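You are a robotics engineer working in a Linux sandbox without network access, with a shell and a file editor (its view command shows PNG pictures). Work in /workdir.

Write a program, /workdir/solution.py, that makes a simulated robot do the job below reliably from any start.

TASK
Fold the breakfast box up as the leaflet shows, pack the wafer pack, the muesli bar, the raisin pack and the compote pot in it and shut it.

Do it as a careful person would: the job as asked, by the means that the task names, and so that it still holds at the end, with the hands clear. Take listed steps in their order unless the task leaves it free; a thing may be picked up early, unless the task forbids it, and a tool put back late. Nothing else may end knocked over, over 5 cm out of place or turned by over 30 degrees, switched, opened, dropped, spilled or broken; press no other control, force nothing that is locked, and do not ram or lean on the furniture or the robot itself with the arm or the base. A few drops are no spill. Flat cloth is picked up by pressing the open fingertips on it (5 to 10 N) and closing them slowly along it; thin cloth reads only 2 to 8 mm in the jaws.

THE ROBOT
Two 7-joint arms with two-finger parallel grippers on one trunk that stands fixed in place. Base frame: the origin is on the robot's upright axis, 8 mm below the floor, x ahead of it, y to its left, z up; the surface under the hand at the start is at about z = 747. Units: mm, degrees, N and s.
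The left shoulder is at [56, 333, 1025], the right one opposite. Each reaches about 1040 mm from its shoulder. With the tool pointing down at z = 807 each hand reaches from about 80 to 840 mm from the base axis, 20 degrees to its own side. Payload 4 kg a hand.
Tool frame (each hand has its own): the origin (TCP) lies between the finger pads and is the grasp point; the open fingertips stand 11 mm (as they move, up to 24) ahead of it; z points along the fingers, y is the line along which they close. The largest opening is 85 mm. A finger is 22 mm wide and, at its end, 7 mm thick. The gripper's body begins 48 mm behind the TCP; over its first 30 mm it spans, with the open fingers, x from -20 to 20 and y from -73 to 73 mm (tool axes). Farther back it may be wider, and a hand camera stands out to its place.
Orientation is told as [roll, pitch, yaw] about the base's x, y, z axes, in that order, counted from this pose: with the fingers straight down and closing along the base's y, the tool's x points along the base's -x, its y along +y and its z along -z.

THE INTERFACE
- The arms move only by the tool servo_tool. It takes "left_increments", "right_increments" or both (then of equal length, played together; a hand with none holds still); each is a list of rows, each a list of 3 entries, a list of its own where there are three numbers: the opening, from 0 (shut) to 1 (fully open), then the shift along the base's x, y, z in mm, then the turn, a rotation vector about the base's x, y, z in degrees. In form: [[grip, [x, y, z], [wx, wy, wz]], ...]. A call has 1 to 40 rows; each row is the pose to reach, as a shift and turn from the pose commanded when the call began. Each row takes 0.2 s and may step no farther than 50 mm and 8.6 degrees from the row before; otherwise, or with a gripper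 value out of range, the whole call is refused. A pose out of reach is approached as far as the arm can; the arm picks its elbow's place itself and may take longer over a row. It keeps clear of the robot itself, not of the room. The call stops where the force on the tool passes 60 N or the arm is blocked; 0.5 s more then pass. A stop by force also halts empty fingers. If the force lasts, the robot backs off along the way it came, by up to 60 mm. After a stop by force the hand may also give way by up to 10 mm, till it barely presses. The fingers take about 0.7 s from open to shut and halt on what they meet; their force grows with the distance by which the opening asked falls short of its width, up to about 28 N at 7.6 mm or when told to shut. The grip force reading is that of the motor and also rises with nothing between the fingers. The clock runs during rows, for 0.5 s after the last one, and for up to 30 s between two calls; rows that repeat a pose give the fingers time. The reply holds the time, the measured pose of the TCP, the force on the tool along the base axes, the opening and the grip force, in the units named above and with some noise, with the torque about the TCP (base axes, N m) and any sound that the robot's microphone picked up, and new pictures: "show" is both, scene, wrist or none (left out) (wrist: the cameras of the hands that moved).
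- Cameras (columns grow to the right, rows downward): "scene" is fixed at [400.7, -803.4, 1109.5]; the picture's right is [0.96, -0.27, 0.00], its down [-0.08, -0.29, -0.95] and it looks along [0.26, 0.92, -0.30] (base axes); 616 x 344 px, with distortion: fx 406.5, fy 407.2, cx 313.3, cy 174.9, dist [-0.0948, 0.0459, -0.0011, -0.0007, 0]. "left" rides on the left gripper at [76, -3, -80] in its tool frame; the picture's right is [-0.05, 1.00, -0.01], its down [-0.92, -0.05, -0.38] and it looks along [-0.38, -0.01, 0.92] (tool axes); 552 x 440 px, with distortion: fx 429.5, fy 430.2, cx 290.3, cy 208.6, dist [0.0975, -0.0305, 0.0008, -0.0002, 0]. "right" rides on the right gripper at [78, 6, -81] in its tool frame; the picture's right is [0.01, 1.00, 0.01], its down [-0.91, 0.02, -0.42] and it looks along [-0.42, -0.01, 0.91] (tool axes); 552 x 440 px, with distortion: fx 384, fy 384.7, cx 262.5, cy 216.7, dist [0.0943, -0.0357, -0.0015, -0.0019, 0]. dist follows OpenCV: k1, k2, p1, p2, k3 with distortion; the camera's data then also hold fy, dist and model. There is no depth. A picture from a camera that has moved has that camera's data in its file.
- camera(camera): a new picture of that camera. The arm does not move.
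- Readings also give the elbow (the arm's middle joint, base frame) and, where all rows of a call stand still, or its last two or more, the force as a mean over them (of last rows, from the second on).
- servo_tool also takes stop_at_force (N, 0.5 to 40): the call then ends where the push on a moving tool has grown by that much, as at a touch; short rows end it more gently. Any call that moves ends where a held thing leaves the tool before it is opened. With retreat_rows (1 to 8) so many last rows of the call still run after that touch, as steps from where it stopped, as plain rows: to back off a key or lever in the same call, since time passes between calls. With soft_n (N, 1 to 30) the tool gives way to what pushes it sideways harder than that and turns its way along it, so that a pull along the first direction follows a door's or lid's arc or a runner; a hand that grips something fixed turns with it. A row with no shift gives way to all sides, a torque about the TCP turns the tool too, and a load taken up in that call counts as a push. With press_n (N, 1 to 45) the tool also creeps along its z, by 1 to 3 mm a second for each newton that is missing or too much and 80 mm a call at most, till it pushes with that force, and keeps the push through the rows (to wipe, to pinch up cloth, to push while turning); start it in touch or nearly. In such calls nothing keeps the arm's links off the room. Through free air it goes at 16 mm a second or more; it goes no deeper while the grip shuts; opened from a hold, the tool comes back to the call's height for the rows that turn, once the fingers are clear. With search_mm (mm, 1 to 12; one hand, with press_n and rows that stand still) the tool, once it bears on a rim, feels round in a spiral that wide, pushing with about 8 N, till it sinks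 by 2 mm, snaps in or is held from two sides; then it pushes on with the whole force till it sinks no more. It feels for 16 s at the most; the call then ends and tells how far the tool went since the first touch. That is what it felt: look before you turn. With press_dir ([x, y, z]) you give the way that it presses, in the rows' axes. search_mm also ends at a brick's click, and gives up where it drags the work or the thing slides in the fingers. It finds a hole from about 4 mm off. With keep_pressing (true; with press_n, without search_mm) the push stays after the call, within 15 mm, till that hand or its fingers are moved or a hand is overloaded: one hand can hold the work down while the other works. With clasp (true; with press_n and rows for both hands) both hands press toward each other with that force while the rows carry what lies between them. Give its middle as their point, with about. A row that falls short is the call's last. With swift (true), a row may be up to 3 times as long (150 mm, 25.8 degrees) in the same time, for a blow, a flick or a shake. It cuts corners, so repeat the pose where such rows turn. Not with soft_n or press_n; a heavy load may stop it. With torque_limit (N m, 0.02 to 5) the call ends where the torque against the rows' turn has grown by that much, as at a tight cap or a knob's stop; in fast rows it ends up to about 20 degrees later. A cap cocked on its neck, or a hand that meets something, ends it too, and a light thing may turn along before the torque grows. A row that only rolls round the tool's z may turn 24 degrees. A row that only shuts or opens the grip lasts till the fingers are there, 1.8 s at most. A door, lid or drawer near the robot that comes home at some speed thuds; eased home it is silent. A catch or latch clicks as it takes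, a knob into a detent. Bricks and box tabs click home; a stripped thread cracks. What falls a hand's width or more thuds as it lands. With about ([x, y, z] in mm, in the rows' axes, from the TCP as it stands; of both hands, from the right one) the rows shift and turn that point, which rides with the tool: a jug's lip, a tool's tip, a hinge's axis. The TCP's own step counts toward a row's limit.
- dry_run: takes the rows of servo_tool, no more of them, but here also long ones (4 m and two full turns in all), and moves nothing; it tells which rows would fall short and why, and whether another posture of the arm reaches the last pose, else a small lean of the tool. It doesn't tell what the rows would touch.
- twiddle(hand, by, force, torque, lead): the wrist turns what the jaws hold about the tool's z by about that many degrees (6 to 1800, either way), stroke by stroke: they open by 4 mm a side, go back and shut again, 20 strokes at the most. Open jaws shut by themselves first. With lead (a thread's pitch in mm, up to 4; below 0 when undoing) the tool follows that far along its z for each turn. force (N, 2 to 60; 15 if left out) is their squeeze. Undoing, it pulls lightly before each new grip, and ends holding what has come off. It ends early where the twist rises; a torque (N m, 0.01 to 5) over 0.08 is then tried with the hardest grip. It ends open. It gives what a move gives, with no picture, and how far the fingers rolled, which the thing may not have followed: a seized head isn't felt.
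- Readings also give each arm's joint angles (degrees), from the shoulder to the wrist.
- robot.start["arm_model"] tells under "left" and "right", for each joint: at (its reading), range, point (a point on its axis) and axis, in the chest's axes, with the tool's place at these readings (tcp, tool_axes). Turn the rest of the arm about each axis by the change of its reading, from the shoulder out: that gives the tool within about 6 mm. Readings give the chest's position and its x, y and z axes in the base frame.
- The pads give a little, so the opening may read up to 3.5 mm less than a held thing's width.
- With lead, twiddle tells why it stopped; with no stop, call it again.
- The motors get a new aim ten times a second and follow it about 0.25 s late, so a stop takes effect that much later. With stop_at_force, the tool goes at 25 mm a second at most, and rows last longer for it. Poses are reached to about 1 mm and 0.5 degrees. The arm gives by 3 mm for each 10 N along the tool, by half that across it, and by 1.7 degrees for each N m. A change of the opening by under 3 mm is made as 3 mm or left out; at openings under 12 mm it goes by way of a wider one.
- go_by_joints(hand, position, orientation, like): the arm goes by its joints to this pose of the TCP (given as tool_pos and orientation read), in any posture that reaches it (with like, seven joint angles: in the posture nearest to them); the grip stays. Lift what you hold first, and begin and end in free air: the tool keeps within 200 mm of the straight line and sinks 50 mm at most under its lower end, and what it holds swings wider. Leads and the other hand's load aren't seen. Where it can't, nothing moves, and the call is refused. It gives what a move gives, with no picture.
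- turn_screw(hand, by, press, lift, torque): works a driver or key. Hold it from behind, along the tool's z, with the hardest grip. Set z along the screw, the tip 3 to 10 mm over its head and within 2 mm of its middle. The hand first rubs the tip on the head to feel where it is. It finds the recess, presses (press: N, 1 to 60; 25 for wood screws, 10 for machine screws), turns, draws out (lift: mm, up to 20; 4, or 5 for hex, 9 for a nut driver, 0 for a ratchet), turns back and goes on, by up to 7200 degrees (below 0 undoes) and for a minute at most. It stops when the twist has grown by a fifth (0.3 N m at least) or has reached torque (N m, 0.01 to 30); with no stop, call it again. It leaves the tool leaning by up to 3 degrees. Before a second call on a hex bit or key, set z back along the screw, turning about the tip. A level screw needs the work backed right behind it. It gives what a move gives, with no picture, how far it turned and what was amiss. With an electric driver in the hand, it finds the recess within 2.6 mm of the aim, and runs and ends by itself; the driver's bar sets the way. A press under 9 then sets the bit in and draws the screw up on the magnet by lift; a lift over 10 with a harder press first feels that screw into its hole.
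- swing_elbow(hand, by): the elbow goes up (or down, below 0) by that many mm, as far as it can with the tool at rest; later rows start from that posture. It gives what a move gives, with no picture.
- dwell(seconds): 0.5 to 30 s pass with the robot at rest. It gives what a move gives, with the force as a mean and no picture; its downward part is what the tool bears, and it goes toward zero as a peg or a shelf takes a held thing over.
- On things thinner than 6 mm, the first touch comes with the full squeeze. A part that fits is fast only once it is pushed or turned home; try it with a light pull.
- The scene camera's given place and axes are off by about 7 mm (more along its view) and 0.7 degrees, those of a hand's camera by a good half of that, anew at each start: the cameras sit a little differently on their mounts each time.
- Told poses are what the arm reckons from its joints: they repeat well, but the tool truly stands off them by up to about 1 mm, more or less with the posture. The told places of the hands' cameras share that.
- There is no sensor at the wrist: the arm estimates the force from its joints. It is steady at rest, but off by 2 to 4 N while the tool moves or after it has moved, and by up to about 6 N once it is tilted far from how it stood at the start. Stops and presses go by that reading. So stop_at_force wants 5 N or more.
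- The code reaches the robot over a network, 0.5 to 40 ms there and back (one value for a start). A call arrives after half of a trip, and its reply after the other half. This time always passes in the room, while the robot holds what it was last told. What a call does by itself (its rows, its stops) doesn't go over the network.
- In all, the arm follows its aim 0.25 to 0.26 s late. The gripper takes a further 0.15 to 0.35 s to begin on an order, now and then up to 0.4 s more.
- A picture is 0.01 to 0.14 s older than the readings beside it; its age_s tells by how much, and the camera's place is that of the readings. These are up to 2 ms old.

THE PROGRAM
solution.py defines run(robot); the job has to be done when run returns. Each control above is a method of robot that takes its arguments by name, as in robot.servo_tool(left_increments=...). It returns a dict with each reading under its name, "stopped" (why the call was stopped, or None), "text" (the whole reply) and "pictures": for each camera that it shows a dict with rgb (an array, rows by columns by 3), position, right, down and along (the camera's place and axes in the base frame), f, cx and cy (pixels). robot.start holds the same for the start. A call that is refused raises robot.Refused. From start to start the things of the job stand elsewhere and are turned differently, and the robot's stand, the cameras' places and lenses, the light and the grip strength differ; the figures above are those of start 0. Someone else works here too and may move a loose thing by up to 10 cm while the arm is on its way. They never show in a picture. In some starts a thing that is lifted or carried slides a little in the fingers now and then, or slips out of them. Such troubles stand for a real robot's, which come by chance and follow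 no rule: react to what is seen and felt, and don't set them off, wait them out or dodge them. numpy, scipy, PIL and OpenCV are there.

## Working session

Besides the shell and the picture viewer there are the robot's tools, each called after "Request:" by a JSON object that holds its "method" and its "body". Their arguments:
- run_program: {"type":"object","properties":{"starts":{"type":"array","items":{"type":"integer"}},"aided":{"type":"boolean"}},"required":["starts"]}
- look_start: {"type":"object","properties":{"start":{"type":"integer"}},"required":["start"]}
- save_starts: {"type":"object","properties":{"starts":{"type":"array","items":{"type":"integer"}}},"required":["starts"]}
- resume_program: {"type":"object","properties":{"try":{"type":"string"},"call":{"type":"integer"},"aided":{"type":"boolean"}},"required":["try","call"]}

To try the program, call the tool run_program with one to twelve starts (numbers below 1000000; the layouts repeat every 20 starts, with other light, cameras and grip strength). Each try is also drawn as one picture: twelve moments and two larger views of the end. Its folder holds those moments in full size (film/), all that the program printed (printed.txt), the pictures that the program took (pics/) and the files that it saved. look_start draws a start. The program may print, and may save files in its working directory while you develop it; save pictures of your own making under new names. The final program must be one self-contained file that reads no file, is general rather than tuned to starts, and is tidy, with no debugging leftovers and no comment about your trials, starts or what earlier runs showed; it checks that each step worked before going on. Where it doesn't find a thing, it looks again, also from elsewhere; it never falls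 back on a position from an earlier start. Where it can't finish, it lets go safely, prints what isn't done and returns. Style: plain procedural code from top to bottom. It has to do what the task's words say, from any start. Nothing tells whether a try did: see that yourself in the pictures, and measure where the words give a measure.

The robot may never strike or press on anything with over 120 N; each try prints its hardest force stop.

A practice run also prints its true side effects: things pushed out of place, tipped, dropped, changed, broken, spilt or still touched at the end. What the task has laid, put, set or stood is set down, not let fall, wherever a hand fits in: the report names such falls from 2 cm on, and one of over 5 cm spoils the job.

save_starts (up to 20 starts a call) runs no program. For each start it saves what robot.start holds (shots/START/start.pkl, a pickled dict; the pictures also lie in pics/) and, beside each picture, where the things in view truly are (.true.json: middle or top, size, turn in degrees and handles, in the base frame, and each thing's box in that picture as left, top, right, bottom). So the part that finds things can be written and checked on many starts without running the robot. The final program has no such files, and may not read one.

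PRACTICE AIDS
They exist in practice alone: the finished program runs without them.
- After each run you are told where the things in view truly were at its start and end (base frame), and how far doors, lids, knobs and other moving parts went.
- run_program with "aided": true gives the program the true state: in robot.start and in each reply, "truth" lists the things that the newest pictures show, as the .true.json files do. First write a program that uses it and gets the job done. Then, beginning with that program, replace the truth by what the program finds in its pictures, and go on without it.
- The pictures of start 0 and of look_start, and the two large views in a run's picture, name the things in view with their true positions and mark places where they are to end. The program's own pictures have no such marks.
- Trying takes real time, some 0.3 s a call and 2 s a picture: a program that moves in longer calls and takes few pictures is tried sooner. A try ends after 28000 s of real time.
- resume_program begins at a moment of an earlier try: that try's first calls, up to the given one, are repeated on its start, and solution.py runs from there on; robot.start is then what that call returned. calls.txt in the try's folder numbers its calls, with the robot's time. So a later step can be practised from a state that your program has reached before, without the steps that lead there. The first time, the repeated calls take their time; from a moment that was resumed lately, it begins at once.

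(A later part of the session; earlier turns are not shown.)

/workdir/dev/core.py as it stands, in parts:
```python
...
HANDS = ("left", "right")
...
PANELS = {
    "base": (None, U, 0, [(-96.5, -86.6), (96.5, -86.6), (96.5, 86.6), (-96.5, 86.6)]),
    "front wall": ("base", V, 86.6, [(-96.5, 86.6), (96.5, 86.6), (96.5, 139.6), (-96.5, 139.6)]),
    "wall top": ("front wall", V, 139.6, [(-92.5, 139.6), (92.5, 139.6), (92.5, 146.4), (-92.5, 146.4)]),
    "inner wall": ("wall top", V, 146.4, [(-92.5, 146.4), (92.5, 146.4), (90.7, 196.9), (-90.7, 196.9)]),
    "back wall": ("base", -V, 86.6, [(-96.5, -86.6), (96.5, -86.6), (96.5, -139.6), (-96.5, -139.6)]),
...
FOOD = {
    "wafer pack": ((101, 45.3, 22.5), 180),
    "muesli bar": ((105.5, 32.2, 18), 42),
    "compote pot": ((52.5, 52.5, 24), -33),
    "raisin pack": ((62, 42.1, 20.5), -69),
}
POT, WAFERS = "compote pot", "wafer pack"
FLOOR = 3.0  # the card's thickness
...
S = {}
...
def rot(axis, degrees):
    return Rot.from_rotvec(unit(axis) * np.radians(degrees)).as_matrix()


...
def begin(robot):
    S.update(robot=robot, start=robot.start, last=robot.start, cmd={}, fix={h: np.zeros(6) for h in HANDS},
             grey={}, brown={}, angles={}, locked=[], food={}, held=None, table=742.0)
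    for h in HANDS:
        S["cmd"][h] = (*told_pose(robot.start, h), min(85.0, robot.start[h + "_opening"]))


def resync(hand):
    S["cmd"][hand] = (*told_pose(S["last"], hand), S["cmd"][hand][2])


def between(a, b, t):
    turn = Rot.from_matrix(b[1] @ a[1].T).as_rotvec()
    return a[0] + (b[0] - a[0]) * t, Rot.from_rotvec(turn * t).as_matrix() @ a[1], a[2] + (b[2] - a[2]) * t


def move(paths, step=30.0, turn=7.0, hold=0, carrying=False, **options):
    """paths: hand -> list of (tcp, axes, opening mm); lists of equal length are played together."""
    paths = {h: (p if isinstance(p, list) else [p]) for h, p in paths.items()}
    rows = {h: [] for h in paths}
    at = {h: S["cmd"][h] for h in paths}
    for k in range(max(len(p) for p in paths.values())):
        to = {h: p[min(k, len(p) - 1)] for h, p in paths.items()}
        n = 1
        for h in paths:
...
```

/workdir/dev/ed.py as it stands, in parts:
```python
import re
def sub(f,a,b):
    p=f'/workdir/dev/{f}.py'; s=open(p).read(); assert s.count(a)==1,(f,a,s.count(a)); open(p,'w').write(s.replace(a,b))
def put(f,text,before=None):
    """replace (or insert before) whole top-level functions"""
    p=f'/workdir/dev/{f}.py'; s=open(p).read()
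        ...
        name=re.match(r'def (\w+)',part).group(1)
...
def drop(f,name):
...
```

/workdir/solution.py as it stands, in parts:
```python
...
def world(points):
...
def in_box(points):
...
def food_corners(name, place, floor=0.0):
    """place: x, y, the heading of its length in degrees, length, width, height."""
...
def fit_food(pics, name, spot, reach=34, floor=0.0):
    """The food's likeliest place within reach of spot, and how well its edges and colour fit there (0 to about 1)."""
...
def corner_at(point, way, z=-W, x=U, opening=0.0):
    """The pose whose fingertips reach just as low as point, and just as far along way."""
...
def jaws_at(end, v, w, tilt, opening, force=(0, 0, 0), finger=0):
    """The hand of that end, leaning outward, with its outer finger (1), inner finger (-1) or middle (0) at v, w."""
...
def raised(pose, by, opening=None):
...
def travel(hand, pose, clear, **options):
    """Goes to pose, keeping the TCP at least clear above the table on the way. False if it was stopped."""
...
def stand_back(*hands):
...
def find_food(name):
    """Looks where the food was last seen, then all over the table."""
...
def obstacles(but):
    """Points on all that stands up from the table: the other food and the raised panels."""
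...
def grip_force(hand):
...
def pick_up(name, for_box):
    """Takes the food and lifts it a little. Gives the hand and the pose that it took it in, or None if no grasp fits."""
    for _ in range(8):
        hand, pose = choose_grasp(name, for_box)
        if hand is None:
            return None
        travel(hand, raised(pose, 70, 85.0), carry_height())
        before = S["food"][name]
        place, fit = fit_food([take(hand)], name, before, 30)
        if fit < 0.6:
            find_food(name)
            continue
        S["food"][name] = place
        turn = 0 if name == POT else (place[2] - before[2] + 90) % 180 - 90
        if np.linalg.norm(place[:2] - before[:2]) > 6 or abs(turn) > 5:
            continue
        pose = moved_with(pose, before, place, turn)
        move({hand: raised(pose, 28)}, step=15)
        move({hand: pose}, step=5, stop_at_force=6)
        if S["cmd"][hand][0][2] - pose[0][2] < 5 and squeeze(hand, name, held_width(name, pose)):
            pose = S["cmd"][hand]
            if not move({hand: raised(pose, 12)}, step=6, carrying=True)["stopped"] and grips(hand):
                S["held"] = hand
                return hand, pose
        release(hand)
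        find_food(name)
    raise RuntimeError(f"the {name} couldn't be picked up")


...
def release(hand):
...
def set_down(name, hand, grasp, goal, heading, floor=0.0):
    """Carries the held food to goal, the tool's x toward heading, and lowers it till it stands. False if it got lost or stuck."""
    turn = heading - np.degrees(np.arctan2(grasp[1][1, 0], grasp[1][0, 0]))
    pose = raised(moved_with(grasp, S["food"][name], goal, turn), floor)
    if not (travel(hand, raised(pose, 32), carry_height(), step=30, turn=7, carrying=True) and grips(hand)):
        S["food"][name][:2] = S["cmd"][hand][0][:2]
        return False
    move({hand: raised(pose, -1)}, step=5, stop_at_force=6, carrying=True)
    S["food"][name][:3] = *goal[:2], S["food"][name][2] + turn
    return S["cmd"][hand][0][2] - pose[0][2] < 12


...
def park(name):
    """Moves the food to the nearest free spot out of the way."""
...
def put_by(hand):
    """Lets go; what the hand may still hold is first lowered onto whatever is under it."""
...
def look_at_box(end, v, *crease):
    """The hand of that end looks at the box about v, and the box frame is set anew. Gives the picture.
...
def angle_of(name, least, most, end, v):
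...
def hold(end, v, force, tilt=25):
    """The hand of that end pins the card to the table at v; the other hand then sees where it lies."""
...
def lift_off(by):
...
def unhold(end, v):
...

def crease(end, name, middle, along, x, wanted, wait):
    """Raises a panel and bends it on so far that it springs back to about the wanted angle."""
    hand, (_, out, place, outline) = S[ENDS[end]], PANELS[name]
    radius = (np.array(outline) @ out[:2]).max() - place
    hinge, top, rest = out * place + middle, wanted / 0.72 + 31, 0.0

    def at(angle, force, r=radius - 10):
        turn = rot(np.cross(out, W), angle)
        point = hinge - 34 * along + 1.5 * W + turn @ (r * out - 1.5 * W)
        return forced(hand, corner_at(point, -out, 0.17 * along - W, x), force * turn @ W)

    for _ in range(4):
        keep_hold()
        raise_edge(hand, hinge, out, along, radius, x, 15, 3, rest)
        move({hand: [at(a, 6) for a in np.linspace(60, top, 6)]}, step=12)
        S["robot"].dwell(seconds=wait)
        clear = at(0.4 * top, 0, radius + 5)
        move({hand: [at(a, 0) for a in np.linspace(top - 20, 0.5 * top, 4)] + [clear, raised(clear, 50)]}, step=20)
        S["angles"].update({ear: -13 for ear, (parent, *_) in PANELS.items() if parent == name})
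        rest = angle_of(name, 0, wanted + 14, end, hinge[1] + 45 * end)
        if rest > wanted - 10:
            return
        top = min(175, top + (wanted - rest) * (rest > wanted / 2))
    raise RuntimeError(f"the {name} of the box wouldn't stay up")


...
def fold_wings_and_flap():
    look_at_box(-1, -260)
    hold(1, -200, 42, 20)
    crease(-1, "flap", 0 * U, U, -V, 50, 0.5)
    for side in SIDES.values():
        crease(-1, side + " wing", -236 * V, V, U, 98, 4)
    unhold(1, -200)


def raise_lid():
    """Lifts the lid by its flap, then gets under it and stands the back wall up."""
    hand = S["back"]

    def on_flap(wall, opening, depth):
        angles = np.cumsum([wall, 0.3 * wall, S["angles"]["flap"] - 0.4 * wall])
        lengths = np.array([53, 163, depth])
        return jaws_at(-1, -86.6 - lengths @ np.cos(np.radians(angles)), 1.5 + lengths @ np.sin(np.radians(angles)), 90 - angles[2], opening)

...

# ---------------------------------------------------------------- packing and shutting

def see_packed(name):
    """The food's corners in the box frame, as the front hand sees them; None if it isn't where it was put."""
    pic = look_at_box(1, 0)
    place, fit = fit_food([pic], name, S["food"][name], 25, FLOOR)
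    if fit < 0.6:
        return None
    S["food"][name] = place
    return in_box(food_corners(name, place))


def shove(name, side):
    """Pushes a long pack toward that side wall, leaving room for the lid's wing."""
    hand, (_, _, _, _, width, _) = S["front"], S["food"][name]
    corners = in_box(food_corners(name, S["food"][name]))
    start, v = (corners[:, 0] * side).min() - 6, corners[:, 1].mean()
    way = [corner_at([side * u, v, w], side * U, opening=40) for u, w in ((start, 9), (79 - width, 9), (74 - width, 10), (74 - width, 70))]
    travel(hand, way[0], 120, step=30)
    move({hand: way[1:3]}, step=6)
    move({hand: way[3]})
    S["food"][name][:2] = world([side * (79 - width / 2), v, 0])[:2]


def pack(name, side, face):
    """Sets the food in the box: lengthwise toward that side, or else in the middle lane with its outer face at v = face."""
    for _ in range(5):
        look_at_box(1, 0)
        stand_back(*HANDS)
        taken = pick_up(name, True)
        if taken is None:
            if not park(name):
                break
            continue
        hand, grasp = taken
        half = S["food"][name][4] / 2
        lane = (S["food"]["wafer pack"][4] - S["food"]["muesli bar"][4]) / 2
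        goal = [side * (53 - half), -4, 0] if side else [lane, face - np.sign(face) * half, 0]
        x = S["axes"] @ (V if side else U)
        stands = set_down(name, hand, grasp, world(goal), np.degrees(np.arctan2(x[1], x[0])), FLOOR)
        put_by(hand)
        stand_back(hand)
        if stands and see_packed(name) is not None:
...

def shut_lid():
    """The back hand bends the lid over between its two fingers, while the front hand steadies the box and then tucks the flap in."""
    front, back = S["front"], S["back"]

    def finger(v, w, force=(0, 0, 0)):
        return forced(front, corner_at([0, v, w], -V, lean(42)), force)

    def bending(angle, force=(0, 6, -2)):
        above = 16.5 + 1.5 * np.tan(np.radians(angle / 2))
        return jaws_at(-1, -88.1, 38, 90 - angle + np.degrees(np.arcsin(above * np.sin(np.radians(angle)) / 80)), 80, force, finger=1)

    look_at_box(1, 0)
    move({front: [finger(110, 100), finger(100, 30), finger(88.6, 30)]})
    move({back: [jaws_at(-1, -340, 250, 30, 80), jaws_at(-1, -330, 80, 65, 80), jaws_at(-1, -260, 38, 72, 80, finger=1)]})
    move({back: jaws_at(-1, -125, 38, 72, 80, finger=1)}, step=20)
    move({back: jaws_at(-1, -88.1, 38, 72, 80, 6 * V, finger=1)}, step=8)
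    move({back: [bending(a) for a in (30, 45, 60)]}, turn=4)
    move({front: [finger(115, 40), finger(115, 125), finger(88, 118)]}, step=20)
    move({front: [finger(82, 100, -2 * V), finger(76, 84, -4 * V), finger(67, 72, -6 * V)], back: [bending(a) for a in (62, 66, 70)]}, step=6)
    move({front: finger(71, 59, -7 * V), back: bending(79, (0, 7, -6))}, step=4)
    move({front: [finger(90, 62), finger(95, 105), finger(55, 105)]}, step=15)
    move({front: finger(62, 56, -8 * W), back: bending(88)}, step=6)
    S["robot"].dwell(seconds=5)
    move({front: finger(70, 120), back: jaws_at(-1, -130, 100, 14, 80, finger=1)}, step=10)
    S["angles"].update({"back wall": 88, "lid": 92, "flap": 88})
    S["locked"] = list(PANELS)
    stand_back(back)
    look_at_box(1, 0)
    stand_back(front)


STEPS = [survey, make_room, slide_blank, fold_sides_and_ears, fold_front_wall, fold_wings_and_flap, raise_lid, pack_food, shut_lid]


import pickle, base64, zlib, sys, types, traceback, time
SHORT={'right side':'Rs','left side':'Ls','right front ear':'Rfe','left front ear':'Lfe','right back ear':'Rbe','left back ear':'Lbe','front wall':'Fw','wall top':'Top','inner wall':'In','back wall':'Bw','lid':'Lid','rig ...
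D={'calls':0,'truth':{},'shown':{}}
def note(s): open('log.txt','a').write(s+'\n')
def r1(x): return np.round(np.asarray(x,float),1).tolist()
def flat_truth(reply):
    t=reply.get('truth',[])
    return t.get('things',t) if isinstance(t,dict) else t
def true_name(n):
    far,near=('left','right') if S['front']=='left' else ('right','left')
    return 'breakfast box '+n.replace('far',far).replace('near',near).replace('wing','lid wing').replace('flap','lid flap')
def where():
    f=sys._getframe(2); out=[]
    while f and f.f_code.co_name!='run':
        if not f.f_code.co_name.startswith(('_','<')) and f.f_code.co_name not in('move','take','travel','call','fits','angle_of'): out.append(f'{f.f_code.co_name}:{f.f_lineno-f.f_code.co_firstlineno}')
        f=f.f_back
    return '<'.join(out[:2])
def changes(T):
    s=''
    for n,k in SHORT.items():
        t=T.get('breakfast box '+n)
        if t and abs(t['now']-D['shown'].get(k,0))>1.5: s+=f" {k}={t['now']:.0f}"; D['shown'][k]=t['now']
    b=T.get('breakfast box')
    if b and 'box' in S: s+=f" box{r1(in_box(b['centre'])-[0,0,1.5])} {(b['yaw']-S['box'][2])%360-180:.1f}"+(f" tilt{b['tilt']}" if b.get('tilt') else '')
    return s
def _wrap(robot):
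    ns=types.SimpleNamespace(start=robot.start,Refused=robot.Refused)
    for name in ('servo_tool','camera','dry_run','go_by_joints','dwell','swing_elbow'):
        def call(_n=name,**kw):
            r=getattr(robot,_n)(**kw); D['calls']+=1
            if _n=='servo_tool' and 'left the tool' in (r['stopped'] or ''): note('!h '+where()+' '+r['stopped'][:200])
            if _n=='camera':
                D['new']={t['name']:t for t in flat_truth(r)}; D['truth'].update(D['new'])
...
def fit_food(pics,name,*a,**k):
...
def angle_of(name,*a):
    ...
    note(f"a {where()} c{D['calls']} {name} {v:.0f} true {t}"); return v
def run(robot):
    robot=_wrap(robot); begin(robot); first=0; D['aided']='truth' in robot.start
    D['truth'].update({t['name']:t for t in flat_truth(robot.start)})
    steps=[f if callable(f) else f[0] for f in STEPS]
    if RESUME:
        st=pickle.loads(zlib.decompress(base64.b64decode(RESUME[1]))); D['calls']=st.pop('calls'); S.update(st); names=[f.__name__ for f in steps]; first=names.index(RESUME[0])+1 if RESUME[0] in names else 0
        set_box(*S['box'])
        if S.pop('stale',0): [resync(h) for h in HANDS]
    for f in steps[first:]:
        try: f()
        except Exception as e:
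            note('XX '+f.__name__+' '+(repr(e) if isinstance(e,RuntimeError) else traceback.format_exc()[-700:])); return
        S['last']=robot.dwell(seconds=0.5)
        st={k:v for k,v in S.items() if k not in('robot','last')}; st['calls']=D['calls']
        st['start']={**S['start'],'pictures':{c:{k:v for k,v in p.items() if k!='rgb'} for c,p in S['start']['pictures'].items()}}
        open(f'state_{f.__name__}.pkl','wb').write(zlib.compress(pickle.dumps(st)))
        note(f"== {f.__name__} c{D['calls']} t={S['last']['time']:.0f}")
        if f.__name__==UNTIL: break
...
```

```bash
cd /workdir && cp -r dev tmp/dev_052 && cat > tmp/e.py <<'E'
import sys; sys.path.insert(0,'/workdir/dev')
from ed import *
put('core','''
def split_up(paths, step, turn):
    """For each hand the rows from its commanded pose along its path, none longer than step (mm) or turn (degrees)."""
    rows, at = {h: [] for h in paths}, S["cmd"]
    for k in range(max(len(p) for p in paths.values())):
        to = {h: p[min(k, len(p) - 1)] for h, p in paths.items()}
        n = 1
        for h in paths:
            angle = np.degrees(Rot.from_matrix(to[h][1] @ at[h][1].T).magnitude())
            n = max(n, int(np.ceil(np.linalg.norm(to[h][0] - at[h][0]) / step - 1e-6)), int(np.ceil(angle / turn - 1e-6)))
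        for h in paths:
            rows[h] += [between(at[h], to[h], (i + 1) / n) for i in range(n)]
        at = to
    return rows


def move(paths, step=30.0, turn=7.0, hold=0, carrying=False, **options):
    """paths: hand -> (tcp, axes, opening mm), or a list of them; lists of equal length are played together.
    It goes on past rows that are out of reach and, unless carrying, past card that slides out of the fingers."""
    rows = split_up({h: (p if isinstance(p, list) else [p]) for h, p in paths.items()}, step, turn)
    rows = {h: r + r[-1:] * hold for h, r in rows.items()}
    for _ in range(12):
        call = {}
        for h in rows:
            p0, r0, _ = S["cmd"][h]
            call[h + "_increments"] = [
                [float(np.clip(g / 85.0, 0, 1)), (p - p0).tolist(), np.degrees(Rot.from_matrix(r @ r0.T).as_rotvec()).tolist()]
                for p, r, g in rows[h][:40]]
        reply = S["last"] = S["robot"].servo_tool(**call, **options)
        short = re.findall(r"(left|right) hand out of reach.*?row (\\d+)", reply["text"])
        ends = re.findall(r"row (\\d+)", reply["stopped"])[:1] if reply["stopped"] else [row for _, row in short]
        done = max(map(int, ends), default=1 if reply["stopped"] else 40)
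        S["cmd"].update({h: rows[h][:done][-1] for h in rows})
        for h in HANDS if reply["stopped"] else [h for h, _ in short]:
            resync(h)
        if reply["stopped"] and (carrying or "left the tool" not in reply["stopped"]):
            break
        rows = split_up({h: r[done - bool(reply["stopped"]):] for h, r in rows.items()}, step, turn)
        if not any(rows.values()):
            break
    return reply


def wait(seconds):
    S["last"] = S["robot"].dwell(seconds=seconds)
    return S["last"]
''','jump')
s=open('/workdir/dev/core.py').read()
import re
m=re.search(r'^def split_up\(.*?\n\n\n',s,re.S|re.M); part=m.group(0); s=s.replace(part,''); s=s.replace('def move(',part+'def move('); open('/workdir/dev/core.py','w').write(s)
for f in ('j1','j2'):
    p=f'/workdir/dev/{f}.py'; s=open(p).read(); s=s.replace('S["robot"].dwell(seconds=wait)','wait(seconds)').replace('wanted, wait)','wanted, seconds)'); s=re.sub(r'S\["robot"\]\.dwell\(seconds=([\d.]+)\)',r'wait(\1)',s); open(p,'w').write(s)
put('j1','''
def carry_height(hand, goal):
    """How high the TCP has to be on its way to goal for the hand, and a food in it, to pass over everything."""
    points = obstacles(None)
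    way = np.linspace(S["cmd"][hand][0][:2], goal[:2], 50)
    apart = np.linalg.norm(points[:, None, :2] - way, axis=2).min(1)
    return max(10, (points[:, 2] - S["table"] - 1.2 * np.maximum(apart - 80, 0)).max()) + 42


def squeeze(hand, name, width):
    """Shuts the jaws on a food bit by bit, till they just hold it. They open in between, as they make no smaller change than 3 mm."""
    tcp, axes, _ = S["cmd"][hand]
    step, enough = (0.3, 0.9) if name == WAFERS else (0.6, 2.2)
    for opening in np.arange(width + 1.8, width - 5, -step):
        move({hand: (tcp, axes, opening + 4.5)}, hold=4)
        move({hand: (tcp, axes, opening)}, hold=4)
        if grip_force(hand) > enough and S["last"][hand + "_opening"] < opening + 3:
            return True
    return False
''')
sub('j1','travel(hand, raised(pose, 70, 85.0), carry_height())','travel(hand, raised(pose, 70, 85.0), carry_height(hand, pose[0]))')
sub('j1','carry_height(), step=30','carry_height(hand, goal), step=30')
sub('j2','''        if rest > wanted - 10:
            return
        top = min(175, top + (wanted - rest) * (rest > wanted / 2))''','''        if rest > wanted - 8:
            return
        top += min(wanted - rest, 8) * (rest > wanted / 2)''')
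sub('j2','''-236 * V, V, U, 98, 4)
    unhold(1, -200)''','''-236 * V, V, U, 96, 4)
    S["locked"] += ["flap", "far wing", "near wing", "lid"]
    unhold(1, -200)''')
drop('j2','raise_lid')
sub('j2','''# ---------------------------------------------------------------- packing and shutting
''','''def lift_lid():
    """Takes the lid by its flap and swings it up, so that it stays far enough off the table for a hand to get under it."""
    hand = S["back"]

    def on_flap(wall, opening, depth):
        angles = np.cumsum([wall, 0.3 * wall, S["angles"]["flap"] - 0.4 * wall])
        lengths = np.array([53, 163, depth])
        return jaws_at(-1, -86.6 - lengths @ np.cos(np.radians(angles)), 1.5 + lengths @ np.sin(np.radians(angles)), 90 - angles[2], opening)

    for _ in range(3):
        rest = S["angles"].get("back wall", 0)
        travel(hand, on_flap(rest, 34, 110), 160)
        move({hand: on_flap(rest, 34, 22)}, step=20)
        if move({hand: on_flap(rest, 0, 20)}, hold=4)[hand + "_opening"] > 1.5:
            move({hand: [on_flap(wall, 0, 20) for wall in np.linspace(rest, 65, 9)[1:]]}, step=20, hold=4)
            move({hand: [on_flap(wall, 0, 20) for wall in (57, 49, 42)]}, step=20)
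            move({hand: on_flap(42, 30, 20)}, hold=4)
            move({hand: [on_flap(42, 30, 70), jaws_at(-1, -330, 240, 30, 30)]}, step=25)
            return
        move({hand: [on_flap(rest, 34, 22), on_flap(rest, 34, 110)]}, step=10)
        angle_of("flap", 0, 90, -1, -300)
    raise RuntimeError("the lid couldn't be taken by its flap")


def push_back_wall_up():
    """Gets under the lid and stands the back wall up with one finger, while the other bears the lid."""
    hand = S["back"]
    move({hand: [jaws_at(-1, -385, 130, 60, 0), jaws_at(-1, -340, 30, 68, 0)]}, step=25)
    move({hand: [jaws_at(-1, *(-86.6 * V - rot(U, -a) @ (r * V))[1:], 68, 0) for a, r in ((10, 185), (25, 175), (40, 165), (55, 150))]}, step=20)
    move({hand: jaws_at(-1, -135, 112, 72, 80, finger=-1)}, step=8)
    move({hand: jaws_at(-1, -88.1, 38, 72, 80, 6 * V, finger=1)}, step=8)
    wait(5)
    move({hand: [jaws_at(-1, -150, 38, 72, 80, finger=1), jaws_at(-1, -260, 38, 72, 40, finger=1)]}, step=20)
    move({hand: [jaws_at(-1, -330, 70, 65, 40), jaws_at(-1, -340, 250, 30, 85)]})


def raise_lid():
    for _ in range(3):
        hold(1, 0, 30, 15)
        if S["angles"].get("back wall", 0) < 15:
            lift_lid()
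        push_back_wall_up()
        lift_off(110)
        S["angles"].update({"back wall": 40, "lid": 8})
        if angle_of("back wall", 0, 70, 1, -40) > 25:
            return
        S["angles"]["lid"] = 0
    raise RuntimeError("the lid wouldn't stay up")


# ---------------------------------------------------------------- packing and shutting
''')
put('j2','''
def see_packed(name):
    """The food's corners in the box frame, as the front hand sees them; None if it isn't in the box where it was put."""
    pic = look_at_box(1, 0)
    place, fit = fit_food([pic], name, S["food"][name], 30, FLOOR)
    if fit < 0.6 or np.abs(in_box([*place[:2], 0])[:2]).max() > 85:
        return None
    S["food"][name] = place
    return in_box(food_corners(name, place))


def shove(name, side):
    """Pushes a long pack toward that side wall, leaving room for the lid's wing. Gives how far from the middle it then begins."""
    hand, width = S["front"], S["food"][name][4]
    for attempt in range(5):
        corners = see_packed(name)
        if corners is None:
            break
        inner, v = (corners[:, 0] * side).min(), corners[:, 1].mean()
        if inner > 73 - width - attempt:
            return inner
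        way = [corner_at([side * u, v, w], side * U, opening=40) for u, w in ((inner - 6, 9), (79 - width, 9), (74 - width, 10), (74 - width, 70))]
        travel(hand, way[0], 120, step=30)
        move({hand: way[1:3]}, step=6)
        move({hand: way[3]})
        S["food"][name][:2] = world([side * (76 - width / 2), v, 0])[:2]
    raise RuntimeError(f"the {name} couldn't be pushed aside in the box")


def pack(name, u, face, along):
    """Sets the food in the box at u, its length that way, and its outer face at v = face (0: in the middle)."""
    for _ in range(6):
        stand_back(*HANDS)
        taken = pick_up(name, True)
        if taken is None:
            if not park(name):
                break
            continue
        hand, grasp = taken
        goal, x = world([u, face - np.sign(face) * S["food"][name][4] / 2, 0]), S["axes"] @ along
        stands = set_down(name, hand, grasp, goal, np.degrees(np.arctan2(x[1], x[0])), FLOOR)
        put_by(hand)
        stand_back(hand)
        if see_packed(name) is not None and stands:
            return
        find_food(name)
    raise RuntimeError(f"the {name} couldn't be set in the box")


def pack_food():
    """The long packs go along the side walls, and the small things in the lane between them."""
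    for name, side in ((WAFERS, -1), (BAR, 1)):
        pack(name, side * (53 - S["food"][name][4] / 2), 0, V)
        shove(name, side)
    lane = (shove(BAR, 1) - shove(WAFERS, -1)) / 2
    pack(RAISINS, lane, -69, U)
    pack(POT, lane, 44, U)
    for name in FOOD:
        if see_packed(name) is None:
            raise RuntimeError(f"the {name} isn't to be seen in the box")
''')
sub('core','POT, WAFERS = "compote pot", "wafer pack"','WAFERS, BAR, POT, RAISINS = FOOD')
sub('j2','def shut_lid():','def tuck_lid_in():')
sub('j2','''    look_at_box(1, 0)
    move({front: [finger(110''','''    move({front: [finger(110''')
sub('j2','''    S["angles"].update({"back wall": 88, "lid": 92, "flap": 88})
    S["locked"] = list(PANELS)
    stand_back(back)
    look_at_box(1, 0)
    stand_back(front)


STEPS = [survey, make_room, slide_blank, fold_sides_and_ears, fold_front_wall, fold_wings_and_flap, raise_lid, pack_food, shut_lid]
''','''    stand_back(back)


def shut_lid():
    S["locked"] = list(PANELS)
    for _ in range(4):
        tuck_lid_in()
        wait(10)
        S["angles"].update({"back wall": 88, "lid": 92, "flap": 88})
        pic = look_at_box(1, 0)
        shut = measure(pic, "lid", 30, 96) > 87 and all(fit_food([pic], n, S["food"][n], 20, FLOOR)[1] < 0.4 for n in FOOD)
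        if shut:
            stand_back(S["front"])
            return
        S["angles"].update({"back wall": 45, "lid": 45, "flap": 55})
        angle_of("lid", 0, 96, 1, 0)
    raise RuntimeError("the lid wouldn't stay shut")


# ---------------------------------------------------------------- the job

STEPS = [
    (survey, "finding the box and the food"),
    (make_room, "making room"),
    (slide_blank, "drawing the box into reach"),
    (fold_sides_and_ears, "folding the sides and their ears"),
    (fold_front_wall, "folding and locking the front wall"),
    (fold_wings_and_flap, "folding the lid's wings and flap"),
    (raise_lid, "raising the back wall and the lid"),
    (pack_food, "packing the food"),
    (shut_lid, "shutting the box"),
]


def let_go():
    if S["held"]:
        put_by(S["held"])
    if "pinning" in S:
        lift_off(110)
    for hand in HANDS:
        release(hand)
    stand_back(*HANDS)


def run(robot):
    begin(robot)
    for number, (step, _) in enumerate(STEPS):
        try:
            step()
        except (RuntimeError, robot.Refused) as trouble:
            print(f"Stopped: {trouble}. Not done: {', '.join(what for _, what in STEPS[number:])}.")
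            let_go()
            return
    print("The box is folded, packed and shut.")
''')
sub('shim',"""def run(robot):""","""_measure=measure
def measure(pic,name,*a):
    v=_measure(pic,name,*a)
    if name=='lid': note(f"a {where()} lid {v}")
    return v
def run(robot):""")
E
python3 tmp/e.py && ./M && ./F move split_up >/dev/null; wc -l solution.py
```

```text
1550 solution.py
```

Request:
{"method": "run_program", "body": {"starts": [0,1,2,3,4,5,6,7,8,9], "aided": true}}

```text
start 0: the program ran to its end; ended at 1275 s after 702 calls; force stops 0; side effects: none; picture: runs/053_start0/film.png
truly, at the start (base frame, mm): breakfast box middle [575.0, 158.0, 749.0], turned 160.0 degrees; wafer pack middle [576.0, 552.0, 759.0], turned 95.0 degrees; breakfast box inside top [575.0, 156.0, 750.0], turned 160.0 degrees; muesli bar middle [598.0, -304.0, 756.0], turned -143.0 degrees; raisin pack middle [443.0, 451.0, 757.0], turned -25.0 degrees; compote pot middle [802.0, -235.0, 760.0], turned 172.0 degrees; breakfast box lid middle [499.0, -50.0, 749.0], turned to 0.0 degrees (shut 90.0, open 0.0); breakfast box right lid wing middle [392.0, -15.0, 749.0], turned to 0.0 degrees (shut 90.0, open 0.0); breakfast box lid flap middle [464.0, -147.0, 749.0], turned to 0.0 degrees (shut 90.0, open 0.0); breakfast box back wall middle [536.0, 51.0, 749.0], turned to -0.0 degrees (shut 90.0, open 0.0); breakfast box left lid wing middle [604.0, -92.0, 749.0], turned to 0.0 degrees (shut 90.0, open 0.0); breakfast box right back ear middle [421.0, 94.0, 749.0], turned to 0.0 degrees (shut 90.0, open 0.0); breakfast box left back ear middle [652.0, 10.0, 749.0], turned to 0.0 degrees (shut 90.0, open 0.0); breakfast box right side middle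 [459.0, 200.0, 749.0], turned to 0.0 degrees (shut 90.0, open 0.0); breakfast box left side middle [691.0, 115.0, 749.0], turned to 0.0 degrees (shut 90.0, open 0.0); breakfast box front wall middle [614.0, 264.0, 749.0], turned to -0.0 degrees (shut 90.0, open 0.0)
truly, at the end (base frame, mm): breakfast box middle [482.0, 127.0, 749.0], turned -180.0 degrees; breakfast box wall top middle [482.0, 211.0, 802.0], turned to 92.2 degrees (shut 90.0, open 0.0); breakfast box lid middle [482.0, 120.0, 801.0], turned to 92.9 degrees (shut 90.0, open 0.0); breakfast box lid flap middle [482.0, 203.0, 778.0], turned to 86.9 degrees (shut 90.0, open 0.0); breakfast box front wall middle [482.0, 214.0, 776.0], turned to 89.5 degrees (shut 90.0, open 0.0); short divider middle [614.0, -560.0, 771.0], turned 4.0 degrees; breakfast box inner wall middle [482.0, 207.0, 776.0], turned to 87.0 degrees (shut 90.0, open 0.0); long divider middle [617.0, -599.0, 771.0], turned 4.0 degrees; breakfast box left lid wing middle [571.0, 124.0, 781.0], turned to 98.6 degrees (shut 90.0, open 0.0); breakfast box left side middle [579.0, 128.0, 776.0], turned to 89.4 degrees (shut 90.0, open 0.0); short divider middle [619.0, -637.0, 771.0], turned 4.0 degrees; breakfast box right lid wing middle [392.0, 123.0, 781.0], turned to 95.4 degrees (shut 90.0, open 0.0); breakfast box right side middle [386.0, 127.0, 776.0], turned to 89.4 degrees (shut 90.0, open 0.0); divider holder middle [619.0, -637.0, 755.0], turned -86.0 degrees; long divider middle [622.0, -676.0, 771.0], turned 4.0 degrees; breakfast box left back ear middle [550.0, 44.0, 776.0], turned to 89.5 degrees (shut 90.0, open 0.0)
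truly, parts that move: breakfast box lid turns from 90 (shut) to 0 (open) degrees: 0 at the start, 0 to 93 on the way, 92.9 at the end; breakfast box right lid wing turns from 90 (shut) to 0 (open) degrees: 0 at the start, 0 to 165.1 on the way, 95.4 at the end; breakfast box lid flap turns from 90 (shut) to 0 (open) degrees: 0 at the start, 0 to 114.1 on the way, 86.9 at the end; breakfast box back wall turns from 90 (shut) to 0 (open) degrees: -0 at the start, -0 to 90.5 on the way, 87.7 at the end; breakfast box left lid wing turns from 90 (shut) to 0 (open) degrees: 0 at the start, 0 to 171.2 on the way, 98.6 at the end; breakfast box right back ear turns from 90 (shut) to 0 (open) degrees: 0 at the start, -41.6 to 149 on the way, 89.5 at the end; breakfast box left back ear turns from 90 (shut) to 0 (open) degrees: 0 at the start, -29.6 to 146.3 on the way, 89.5 at the end; breakfast box right side turns from 90 (shut) to 0 (open) degrees: 0 at the start, 0 to 150.2 on the way, 89.4 at the end

start 1: the program ran to its end; ended at 1380 s after 807 calls; force stops 0; side effects: none; picture: runs/053_start1/film.png
truly, at the start (base frame, mm): breakfast box middle [554.0, 64.0, 745.0], turned 177.0 degrees; wafer pack middle [447.0, 438.0, 755.0], turned 170.0 degrees; breakfast box inside top [554.0, 62.0, 746.0], turned 177.0 degrees; muesli bar middle [472.0, 310.0, 753.0], turned 39.0 degrees; raisin pack middle [430.0, -298.0, 753.0], turned 115.0 degrees; compote pot middle [550.0, -362.0, 755.0], turned -54.0 degrees; breakfast box lid middle [544.0, -157.0, 745.0], turned to 0.0 degrees (shut 90.0, open 0.0); breakfast box lid flap middle [540.0, -260.0, 745.0], turned to 0.0 degrees (shut 90.0, open 0.0); breakfast box right lid wing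 middle [432.0, -156.0, 745.0], turned to 0.0 degrees (shut 90.0, open 0.0); breakfast box left lid wing middle [657.0, -165.0, 745.0], turned to 0.0 degrees (shut 90.0, open 0.0); breakfast box back wall middle [549.0, -49.0, 745.0], turned to -0.0 degrees (shut 90.0, open 0.0); breakfast box right back ear middle [426.0, -43.0, 745.0], turned to 0.0 degrees (shut 90.0, open 0.0); breakfast box inner wall middle [562.0, 236.0, 745.0], turned to -0.0 degrees (shut 90.0, open 0.0); breakfast box right front ear middle [436.0, 182.0, 745.0], turned to -0.0 degrees (shut 90.0, open 0.0); breakfast box wall top middle [560.0, 207.0, 745.0], turned to -0.0 degrees (shut 90.0, open 0.0); breakfast box front wall middle [559.0, 177.0, 745.0], turned to -0.0 degrees (shut 90.0, open 0.0)
truly, at the end (base frame, mm): breakfast box middle [463.0, 128.0, 745.0], turned -179.0 degrees; breakfast box wall top middle [461.0, 212.0, 798.0], turned to 88.2 degrees (shut 90.0, open 0.0); breakfast box front wall middle [461.0, 215.0, 772.0], turned to 89.5 degrees (shut 90.0, open 0.0); breakfast box lid flap middle [462.0, 204.0, 774.0], turned to 86.7 degrees (shut 90.0, open 0.0); breakfast box inner wall middle [461.0, 208.0, 772.0], turned to 91.0 degrees (shut 90.0, open 0.0); breakfast box lid middle [464.0, 121.0, 797.0], turned to 93.1 degrees (shut 90.0, open 0.0); breakfast box left lid wing middle [553.0, 127.0, 776.0], turned to 96.3 degrees (shut 90.0, open 0.0); breakfast box left side middle [560.0, 131.0, 772.0], turned to 89.5 degrees (shut 90.0, open 0.0); short divider middle [581.0, -534.0, 769.0], turned -3.0 degrees; long divider middle [579.0, -577.0, 769.0], turned -3.0 degrees; breakfast box right lid wing middle [373.0, 122.0, 776.0], turned to 94.7 degrees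 (shut 90.0, open 0.0); breakfast box right side middle [367.0, 126.0, 772.0], turned to 89.4 degrees (shut 90.0, open 0.0); short divider middle [577.0, -620.0, 769.0], turned -3.0 degrees; breakfast box left back ear middle [533.0, 47.0, 772.0], turned to 89.5 degrees (shut 90.0, open 0.0); breakfast box back wall middle [465.0, 41.0, 772.0], turned to 87.7 degrees (shut 90.0, open 0.0); divider holder middle [577.0, -620.0, 752.0], turned -93.0 degrees
truly, parts that move: breakfast box lid turns from 90 (shut) to 0 (open) degrees: 0 at the start, 0 to 93.1 on the way, 93.1 at the end; breakfast box lid flap turns from 90 (shut) to 0 (open) degrees: 0 at the start, 0 to 115 on the way, 86.7 at the end; breakfast box right lid wing turns from 90 (shut) to 0 (open) degrees: 0 at the start, 0 to 164.3 on the way, 94.7 at the end; breakfast box left lid wing turns from 90 (shut) to 0 (open) degrees: 0 at the start, 0 to 167.9 on the way, 96.3 at the end; breakfast box back wall turns from 90 (shut) to 0 (open) degrees: -0 at the start, -0.1 to 90.5 on the way, 87.7 at the end; breakfast box right back ear turns from 90 (shut) to 0 (open) degrees: 0 at the start, -52.5 to 148.4 on the way, 89.5 at the end; breakfast box inner wall turns from 90 (shut) to 0 (open) degrees: -0 at the start, -0 to 108.4 on the way, 91 at the end; breakfast box right front ear turns from 90 (shut) to 0 (open) degrees: -0 at the start, -52.5 to 149.4 on the way, 89.6 at the end

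start 2: the program ran to its end; ended at 1312 s after 760 calls; force stops 0; side effects: none; picture: runs/053_start2/film.png
truly, at the start (base frame, mm): breakfast box middle [620.0, -56.0, 733.0], turned 1.0 degrees; wafer pack middle [460.0, 357.0, 743.0], turned 81.0 degrees; breakfast box inside top [620.0, -55.0, 735.0], turned 1.0 degrees; muesli bar middle [647.0, 379.0, 742.0], turned -144.0 degrees; raisin pack middle [463.0, -277.0, 741.0], turned 13.0 degrees; compote pot middle [804.0, -280.0, 743.0], turned -136.0 degrees; breakfast box left lid wing middle [502.0, 165.0, 733.0], turned to 0.0 degrees (shut 90.0, open 0.0); breakfast box lid middle [615.0, 165.0, 733.0], turned to 0.0 degrees (shut 90.0, open 0.0); breakfast box left back ear middle [495.0, 53.0, 733.0], turned to 0.0 degrees (shut 90.0, open 0.0); breakfast box lid flap middle [613.0, 268.0, 733.0], turned to 0.0 degrees (shut 90.0, open 0.0); breakfast box back wall middle [618.0, 57.0, 733.0], turned to -0.0 degrees (shut 90.0, open 0.0); breakfast box left front ear middle [500.0, -172.0, 733.0], turned to -0.0 degrees (shut 90.0, open 0.0); breakfast box inner wall middle [624.0, -229.0, 733.0], turned to -0.0 degrees (shut 90.0, open 0.0); breakfast box wall top middle [624.0, -200.0, 733.0], turned to -0.0 degrees (shut 90.0, open 0.0); breakfast box right lid wing middle [728.0, 171.0, 733.0], turned to 0.0 degrees (shut 90.0, open 0.0); breakfast box front wall middle [623.0, -170.0, 733.0], turned to -0.0 degrees (shut 90.0, open 0.0)
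truly, at the end (base frame, mm): breakfast box middle [496.0, -129.0, 733.0], turned 1.0 degrees; muesli bar middle [557.0, -128.0, 745.0], turned 91.0 degrees; breakfast box lid middle [496.0, -122.0, 785.0], turned to 93.0 degrees (shut 90.0, open 0.0); breakfast box wall top middle [497.0, -213.0, 787.0], turned to 87.0 degrees (shut 90.0, open 0.0); breakfast box right lid wing middle [586.0, -124.0, 765.0], turned to 96.9 degrees (shut 90.0, open 0.0); breakfast box right side middle [593.0, -128.0, 760.0], turned to 89.4 degrees (shut 90.0, open 0.0); breakfast box lid flap middle [497.0, -205.0, 762.0], turned to 86.7 degrees (shut 90.0, open 0.0); breakfast box inner wall middle [497.0, -209.0, 761.0], turned to 92.2 degrees (shut 90.0, open 0.0); breakfast box front wall middle [497.0, -216.0, 760.0], turned to 89.5 degrees (shut 90.0, open 0.0); breakfast box right back ear middle [563.0, -45.0, 760.0], turned to 89.5 degrees (shut 90.0, open 0.0); breakfast box back wall middle [495.0, -42.0, 760.0], turned to 87.7 degrees (shut 90.0, open 0.0); breakfast box left lid wing middle [406.0, -127.0, 765.0], turned to 95.4 degrees (shut 90.0, open 0.0); breakfast box left side middle [400.0, -131.0, 760.0], turned to 89.4 degrees (shut 90.0, open 0.0)
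truly, parts that move: breakfast box left lid wing turns from 90 (shut) to 0 (open) degrees: 0 at the start, 0 to 165.2 on the way, 95.4 at the end; breakfast box lid turns from 90 (shut) to 0 (open) degrees: 0 at the start, 0 to 93.1 on the way, 93 at the end; breakfast box left back ear turns from 90 (shut) to 0 (open) degrees: 0 at the start, -38.9 to 146.8 on the way, 89.5 at the end; breakfast box lid flap turns from 90 (shut) to 0 (open) degrees: 0 at the start, 0 to 112.5 on the way, 86.7 at the end; breakfast box back wall turns from 90 (shut) to 0 (open) degrees: -0 at the start, -0 to 90.5 on the way, 87.7 at the end; breakfast box left front ear turns from 90 (shut) to 0 (open) degrees: -0 at the start, -38.9 to 145 on the way, 89.6 at the end; breakfast box inner wall turns from 90 (shut) to 0 (open) degrees: -0 at the start, -0 to 108.4 on the way, 92.2 at the end; breakfast box wall top turns from 90 (shut) to 0 (open) degrees: -0 at the start, -0.1 to 105.1 on the way, 87 at the end

start 3: the program ran to its end; ended at 1173 s after 648 calls; force stops 0; side effects: none; picture: runs/053_start3/film.png
truly, at the start (base frame, mm): breakfast box middle [610.0, 12.0, 738.0], turned 175.0 degrees; wafer pack middle [527.0, 334.0, 747.0], turned 56.0 degrees; breakfast box inside top [610.0, 10.0, 739.0], turned 175.0 degrees; muesli bar middle [707.0, 378.0, 746.0], turned -127.0 degrees; raisin pack middle [609.0, -487.0, 746.0], turned 120.0 degrees; compote pot middle [736.0, -391.0, 749.0], turned 65.0 degrees; breakfast box right front ear middle [498.0, 135.0, 738.0], turned to -0.0 degrees (shut 90.0, open 0.0); breakfast box inner wall middle [626.0, 183.0, 738.0], turned to -0.0 degrees (shut 90.0, open 0.0); breakfast box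 wall top middle [623.0, 154.0, 738.0], turned to -0.0 degrees (shut 90.0, open 0.0); breakfast box front wall middle [621.0, 124.0, 738.0], turned to -0.0 degrees (shut 90.0, open 0.0); breakfast box right lid wing middle [477.0, -201.0, 738.0], turned to 0.0 degrees (shut 90.0, open 0.0); breakfast box lid middle [589.0, -209.0, 738.0], turned to 0.0 degrees (shut 90.0, open 0.0); breakfast box right back ear middle [477.0, -89.0, 738.0], turned to 0.0 degrees (shut 90.0, open 0.0); breakfast box right side middle [487.0, 23.0, 738.0], turned to 0.0 degrees (shut 90.0, open 0.0); breakfast box back wall middle [599.0, -101.0, 738.0], turned to -0.0 degrees (shut 90.0, open 0.0); breakfast box lid flap middle [579.0, -312.0, 738.0], turned to 0.0 degrees (shut 90.0, open 0.0)
truly, at the end (base frame, mm): breakfast box middle [524.0, 126.0, 738.0], turned -179.0 degrees; breakfast box wall top middle [523.0, 209.0, 791.0], turned to 83.3 degrees (shut 90.0, open 0.0); breakfast box lid middle [524.0, 120.0, 790.0], turned to 91.7 degrees (shut 90.0, open 0.0); breakfast box lid flap middle [523.0, 201.0, 766.0], turned to 88.3 degrees (shut 90.0, open 0.0); breakfast box inner wall middle [523.0, 205.0, 766.0], turned to 95.9 degrees (shut 90.0, open 0.0); breakfast box front wall middle [523.0, 212.0, 765.0], turned to 89.5 degrees (shut 90.0, open 0.0); breakfast box left lid wing middle [613.0, 124.0, 769.0], turned to 98.1 degrees (shut 90.0, open 0.0); breakfast box left side middle [620.0, 127.0, 765.0], turned to 89.3 degrees (shut 90.0, open 0.0); breakfast box right lid wing middle [434.0, 122.0, 769.0], turned to 95.0 degrees (shut 90.0, open 0.0); breakfast box left back ear middle [592.0, 43.0, 765.0], turned to 89.6 degrees (shut 90.0, open 0.0); breakfast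 box right side middle [427.0, 125.0, 765.0], turned to 89.3 degrees (shut 90.0, open 0.0); breakfast box back wall middle [525.0, 39.0, 765.0], turned to 89.1 degrees (shut 90.0, open 0.0); short divider middle [578.0, -655.0, 760.0], turned -3.0 degrees; long divider middle [575.0, -694.0, 760.0], turned -3.0 degrees; short divider middle [573.0, -733.0, 760.0], turned -3.0 degrees; divider holder middle [573.0, -733.0, 744.0], turned -93.0 degrees
truly, parts that move: breakfast box right front ear turns from 90 (shut) to 0 (open) degrees: -0 at the start, -32.5 to 146.4 on the way, 89.6 at the end; breakfast box inner wall turns from 90 (shut) to 0 (open) degrees: -0 at the start, -0 to 108.5 on the way, 95.9 at the end; breakfast box wall top turns from 90 (shut) to 0 (open) degrees: -0 at the start, -0.1 to 102.5 on the way, 83.3 at the end; breakfast box front wall turns from 90 (shut) to 0 (open) degrees: -0 at the start, -0 to 90.4 on the way, 89.5 at the end; breakfast box right lid wing turns from 90 (shut) to 0 (open) degrees: 0 at the start, 0 to 164.6 on the way, 95 at the end; breakfast box lid turns from 90 (shut) to 0 (open) degrees: 0 at the start, 0 to 91.7 on the way, 91.7 at the end; breakfast box right back ear turns from 90 (shut) to 0 (open) degrees: 0 at the start, -32.5 to 149.1 on the way, 89.6 at the end; breakfast box right side turns from 90 (shut) to 0 (open) degrees: 0 at the start, 0 to 148 on the way, 89.3 at the end

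start 4: the program ran to its end; ended at 1318 s after 797 calls; force stops 0; side effects: none; picture: runs/053_start4/film.png
truly, at the start (base frame, mm): breakfast box middle [564.0, 110.0, 734.0], turned -173.0 degrees; wafer pack middle [786.0, 323.0, 743.0], turned 166.0 degrees; breakfast box inside top [564.0, 109.0, 735.0], turned -173.0 degrees; muesli bar middle [497.0, 424.0, 742.0], turned 99.0 degrees; raisin pack middle [747.0, -250.0, 743.0], turned 143.0 degrees; compote pot middle [473.0, -277.0, 744.0], turned 95.0 degrees; breakfast box right lid wing middle [480.0, -127.0, 734.0], turned to 0.0 degrees (shut 90.0, open 0.0); breakfast box wall top middle [546.0, 252.0, 734.0], turned to -0.0 degrees (shut 90.0, open 0.0); breakfast box front wall middle [550.0, 223.0, 734.0], turned to -0.0 degrees (shut 90.0, open 0.0); breakfast box right front ear middle [428.0, 207.0, 734.0], turned to -0.0 degrees (shut 90.0, open 0.0); breakfast box inner wall middle [542.0, 281.0, 734.0], turned to -0.0 degrees (shut 90.0, open 0.0); breakfast box lid middle [591.0, -109.0, 734.0], turned to 0.0 degrees (shut 90.0, open 0.0); breakfast box lid flap middle [604.0, -212.0, 734.0], turned to 0.0 degrees (shut 90.0, open 0.0); breakfast box right side middle [442.0, 95.0, 734.0], turned to 0.0 degrees (shut 90.0, open 0.0); breakfast box right back ear middle [456.0, -17.0, 734.0], turned to 0.0 degrees (shut 90.0, open 0.0); breakfast box back wall middle [578.0, -2.0, 734.0], turned to -0.0 degrees (shut 90.0, open 0.0)
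truly, at the end (base frame, mm): breakfast box middle [517.0, 112.0, 734.0], turned -177.0 degrees; breakfast box wall top middle [513.0, 195.0, 787.0], turned to 86.0 degrees (shut 90.0, open 0.0); short divider middle [646.0, -601.0, 755.0], turned 3.0 degrees; breakfast box lid flap middle [513.0, 187.0, 763.0], turned to 87.2 degrees (shut 90.0, open 0.0); breakfast box front wall middle [512.0, 198.0, 761.0], turned to 89.5 degrees (shut 90.0, open 0.0); breakfast box inner wall middle [513.0, 191.0, 761.0], turned to 93.2 degrees (shut 90.0, open 0.0); breakfast box lid middle [517.0, 105.0, 786.0], turned to 92.6 degrees (shut 90.0, open 0.0); breakfast box left lid wing middle [606.0, 112.0, 766.0], turned to 97.2 degrees (shut 90.0, open 0.0); breakfast box left side middle [613.0, 116.0, 761.0], turned to 89.8 degrees (shut 90.0, open 0.0); long divider middle [648.0, -638.0, 755.0], turned 3.0 degrees; short divider middle [650.0, -674.0, 755.0], turned 3.0 degrees; divider holder middle [650.0, -674.0, 740.0], turned -87.0 degrees; long divider middle [652.0, -711.0, 755.0], turned 3.0 degrees; breakfast box left back ear middle [588.0, 31.0, 761.0], turned to 89.5 degrees (shut 90.0, open 0.0); breakfast box right lid wing middle [427.0, 104.0, 765.0], turned to 95.1 degrees (shut 90.0, open 0.0); breakfast box back wall middle [521.0, 24.0, 761.0], turned to 88.0 degrees (shut 90.0, open 0.0)
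truly, parts that move: breakfast box right lid wing turns from 90 (shut) to 0 (open) degrees: 0 at the start, 0 to 164.6 on the way, 95.1 at the end; breakfast box wall top turns from 90 (shut) to 0 (open) degrees: -0 at the start, -0.1 to 102.9 on the way, 86 at the end; breakfast box front wall turns from 90 (shut) to 0 (open) degrees: -0 at the start, -0 to 90.2 on the way, 89.5 at the end; breakfast box right front ear turns from 90 (shut) to 0 (open) degrees: -0 at the start, -35.1 to 144.6 on the way, 89.6 at the end; breakfast box inner wall turns from 90 (shut) to 0 (open) degrees: -0 at the start, -1.1 to 102.3 on the way, 93.2 at the end; breakfast box lid turns from 90 (shut) to 0 (open) degrees: 0 at the start, 0 to 92.6 on the way, 92.6 at the end; breakfast box lid flap turns from 90 (shut) to 0 (open) degrees: 0 at the start, 0 to 112.1 on the way, 87.2 at the end; breakfast box right side turns from 90 (shut) to 0 (open) degrees: 0 at the start, 0 to 148.6 on the way, 89.3 at the end

start 5: the program ran to its end; ended at 1268 s after 707 calls; force stops 0; side effects: none; picture: runs/053_start5/film.png
truly, at the start (base frame, mm): breakfast box middle [601.0, 32.0, 744.0], turned 159.0 degrees; wafer pack middle [579.0, 322.0, 753.0], turned 95.0 degrees; breakfast box inside top [600.0, 31.0, 745.0], turned 159.0 degrees; muesli bar middle [743.0, 436.0, 751.0], turned 122.0 degrees; raisin pack middle [696.0, -392.0, 752.0], turned -64.0 degrees; compote pot middle [743.0, -196.0, 755.0], turned 85.0 degrees; breakfast box lid flap middle [485.0, -271.0, 744.0], turned to 0.0 degrees (shut 90.0, open 0.0); breakfast box lid middle [522.0, -174.0, 744.0], turned to 0.0 degrees (shut 90.0, open 0.0); breakfast box right lid wing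 middle [415.0, -137.0, 744.0], turned to 0.0 degrees (shut 90.0, open 0.0); breakfast box left lid wing middle [626.0, -218.0, 744.0], turned to 0.0 degrees (shut 90.0, open 0.0); breakfast box back wall middle [560.0, -73.0, 744.0], turned to -0.0 degrees (shut 90.0, open 0.0); breakfast box right front ear middle [526.0, 181.0, 744.0], turned to -0.0 degrees (shut 90.0, open 0.0); breakfast box right back ear middle [446.0, -29.0, 744.0], turned to 0.0 degrees (shut 90.0, open 0.0); breakfast box left back ear middle [675.0, -117.0, 744.0], turned to 0.0 degrees (shut 90.0, open 0.0); breakfast box right side middle [486.0, 76.0, 744.0], turned to 0.0 degrees (shut 90.0, open 0.0); breakfast box wall top middle [652.0, 166.0, 744.0], turned to -0.0 degrees (shut 90.0, open 0.0)
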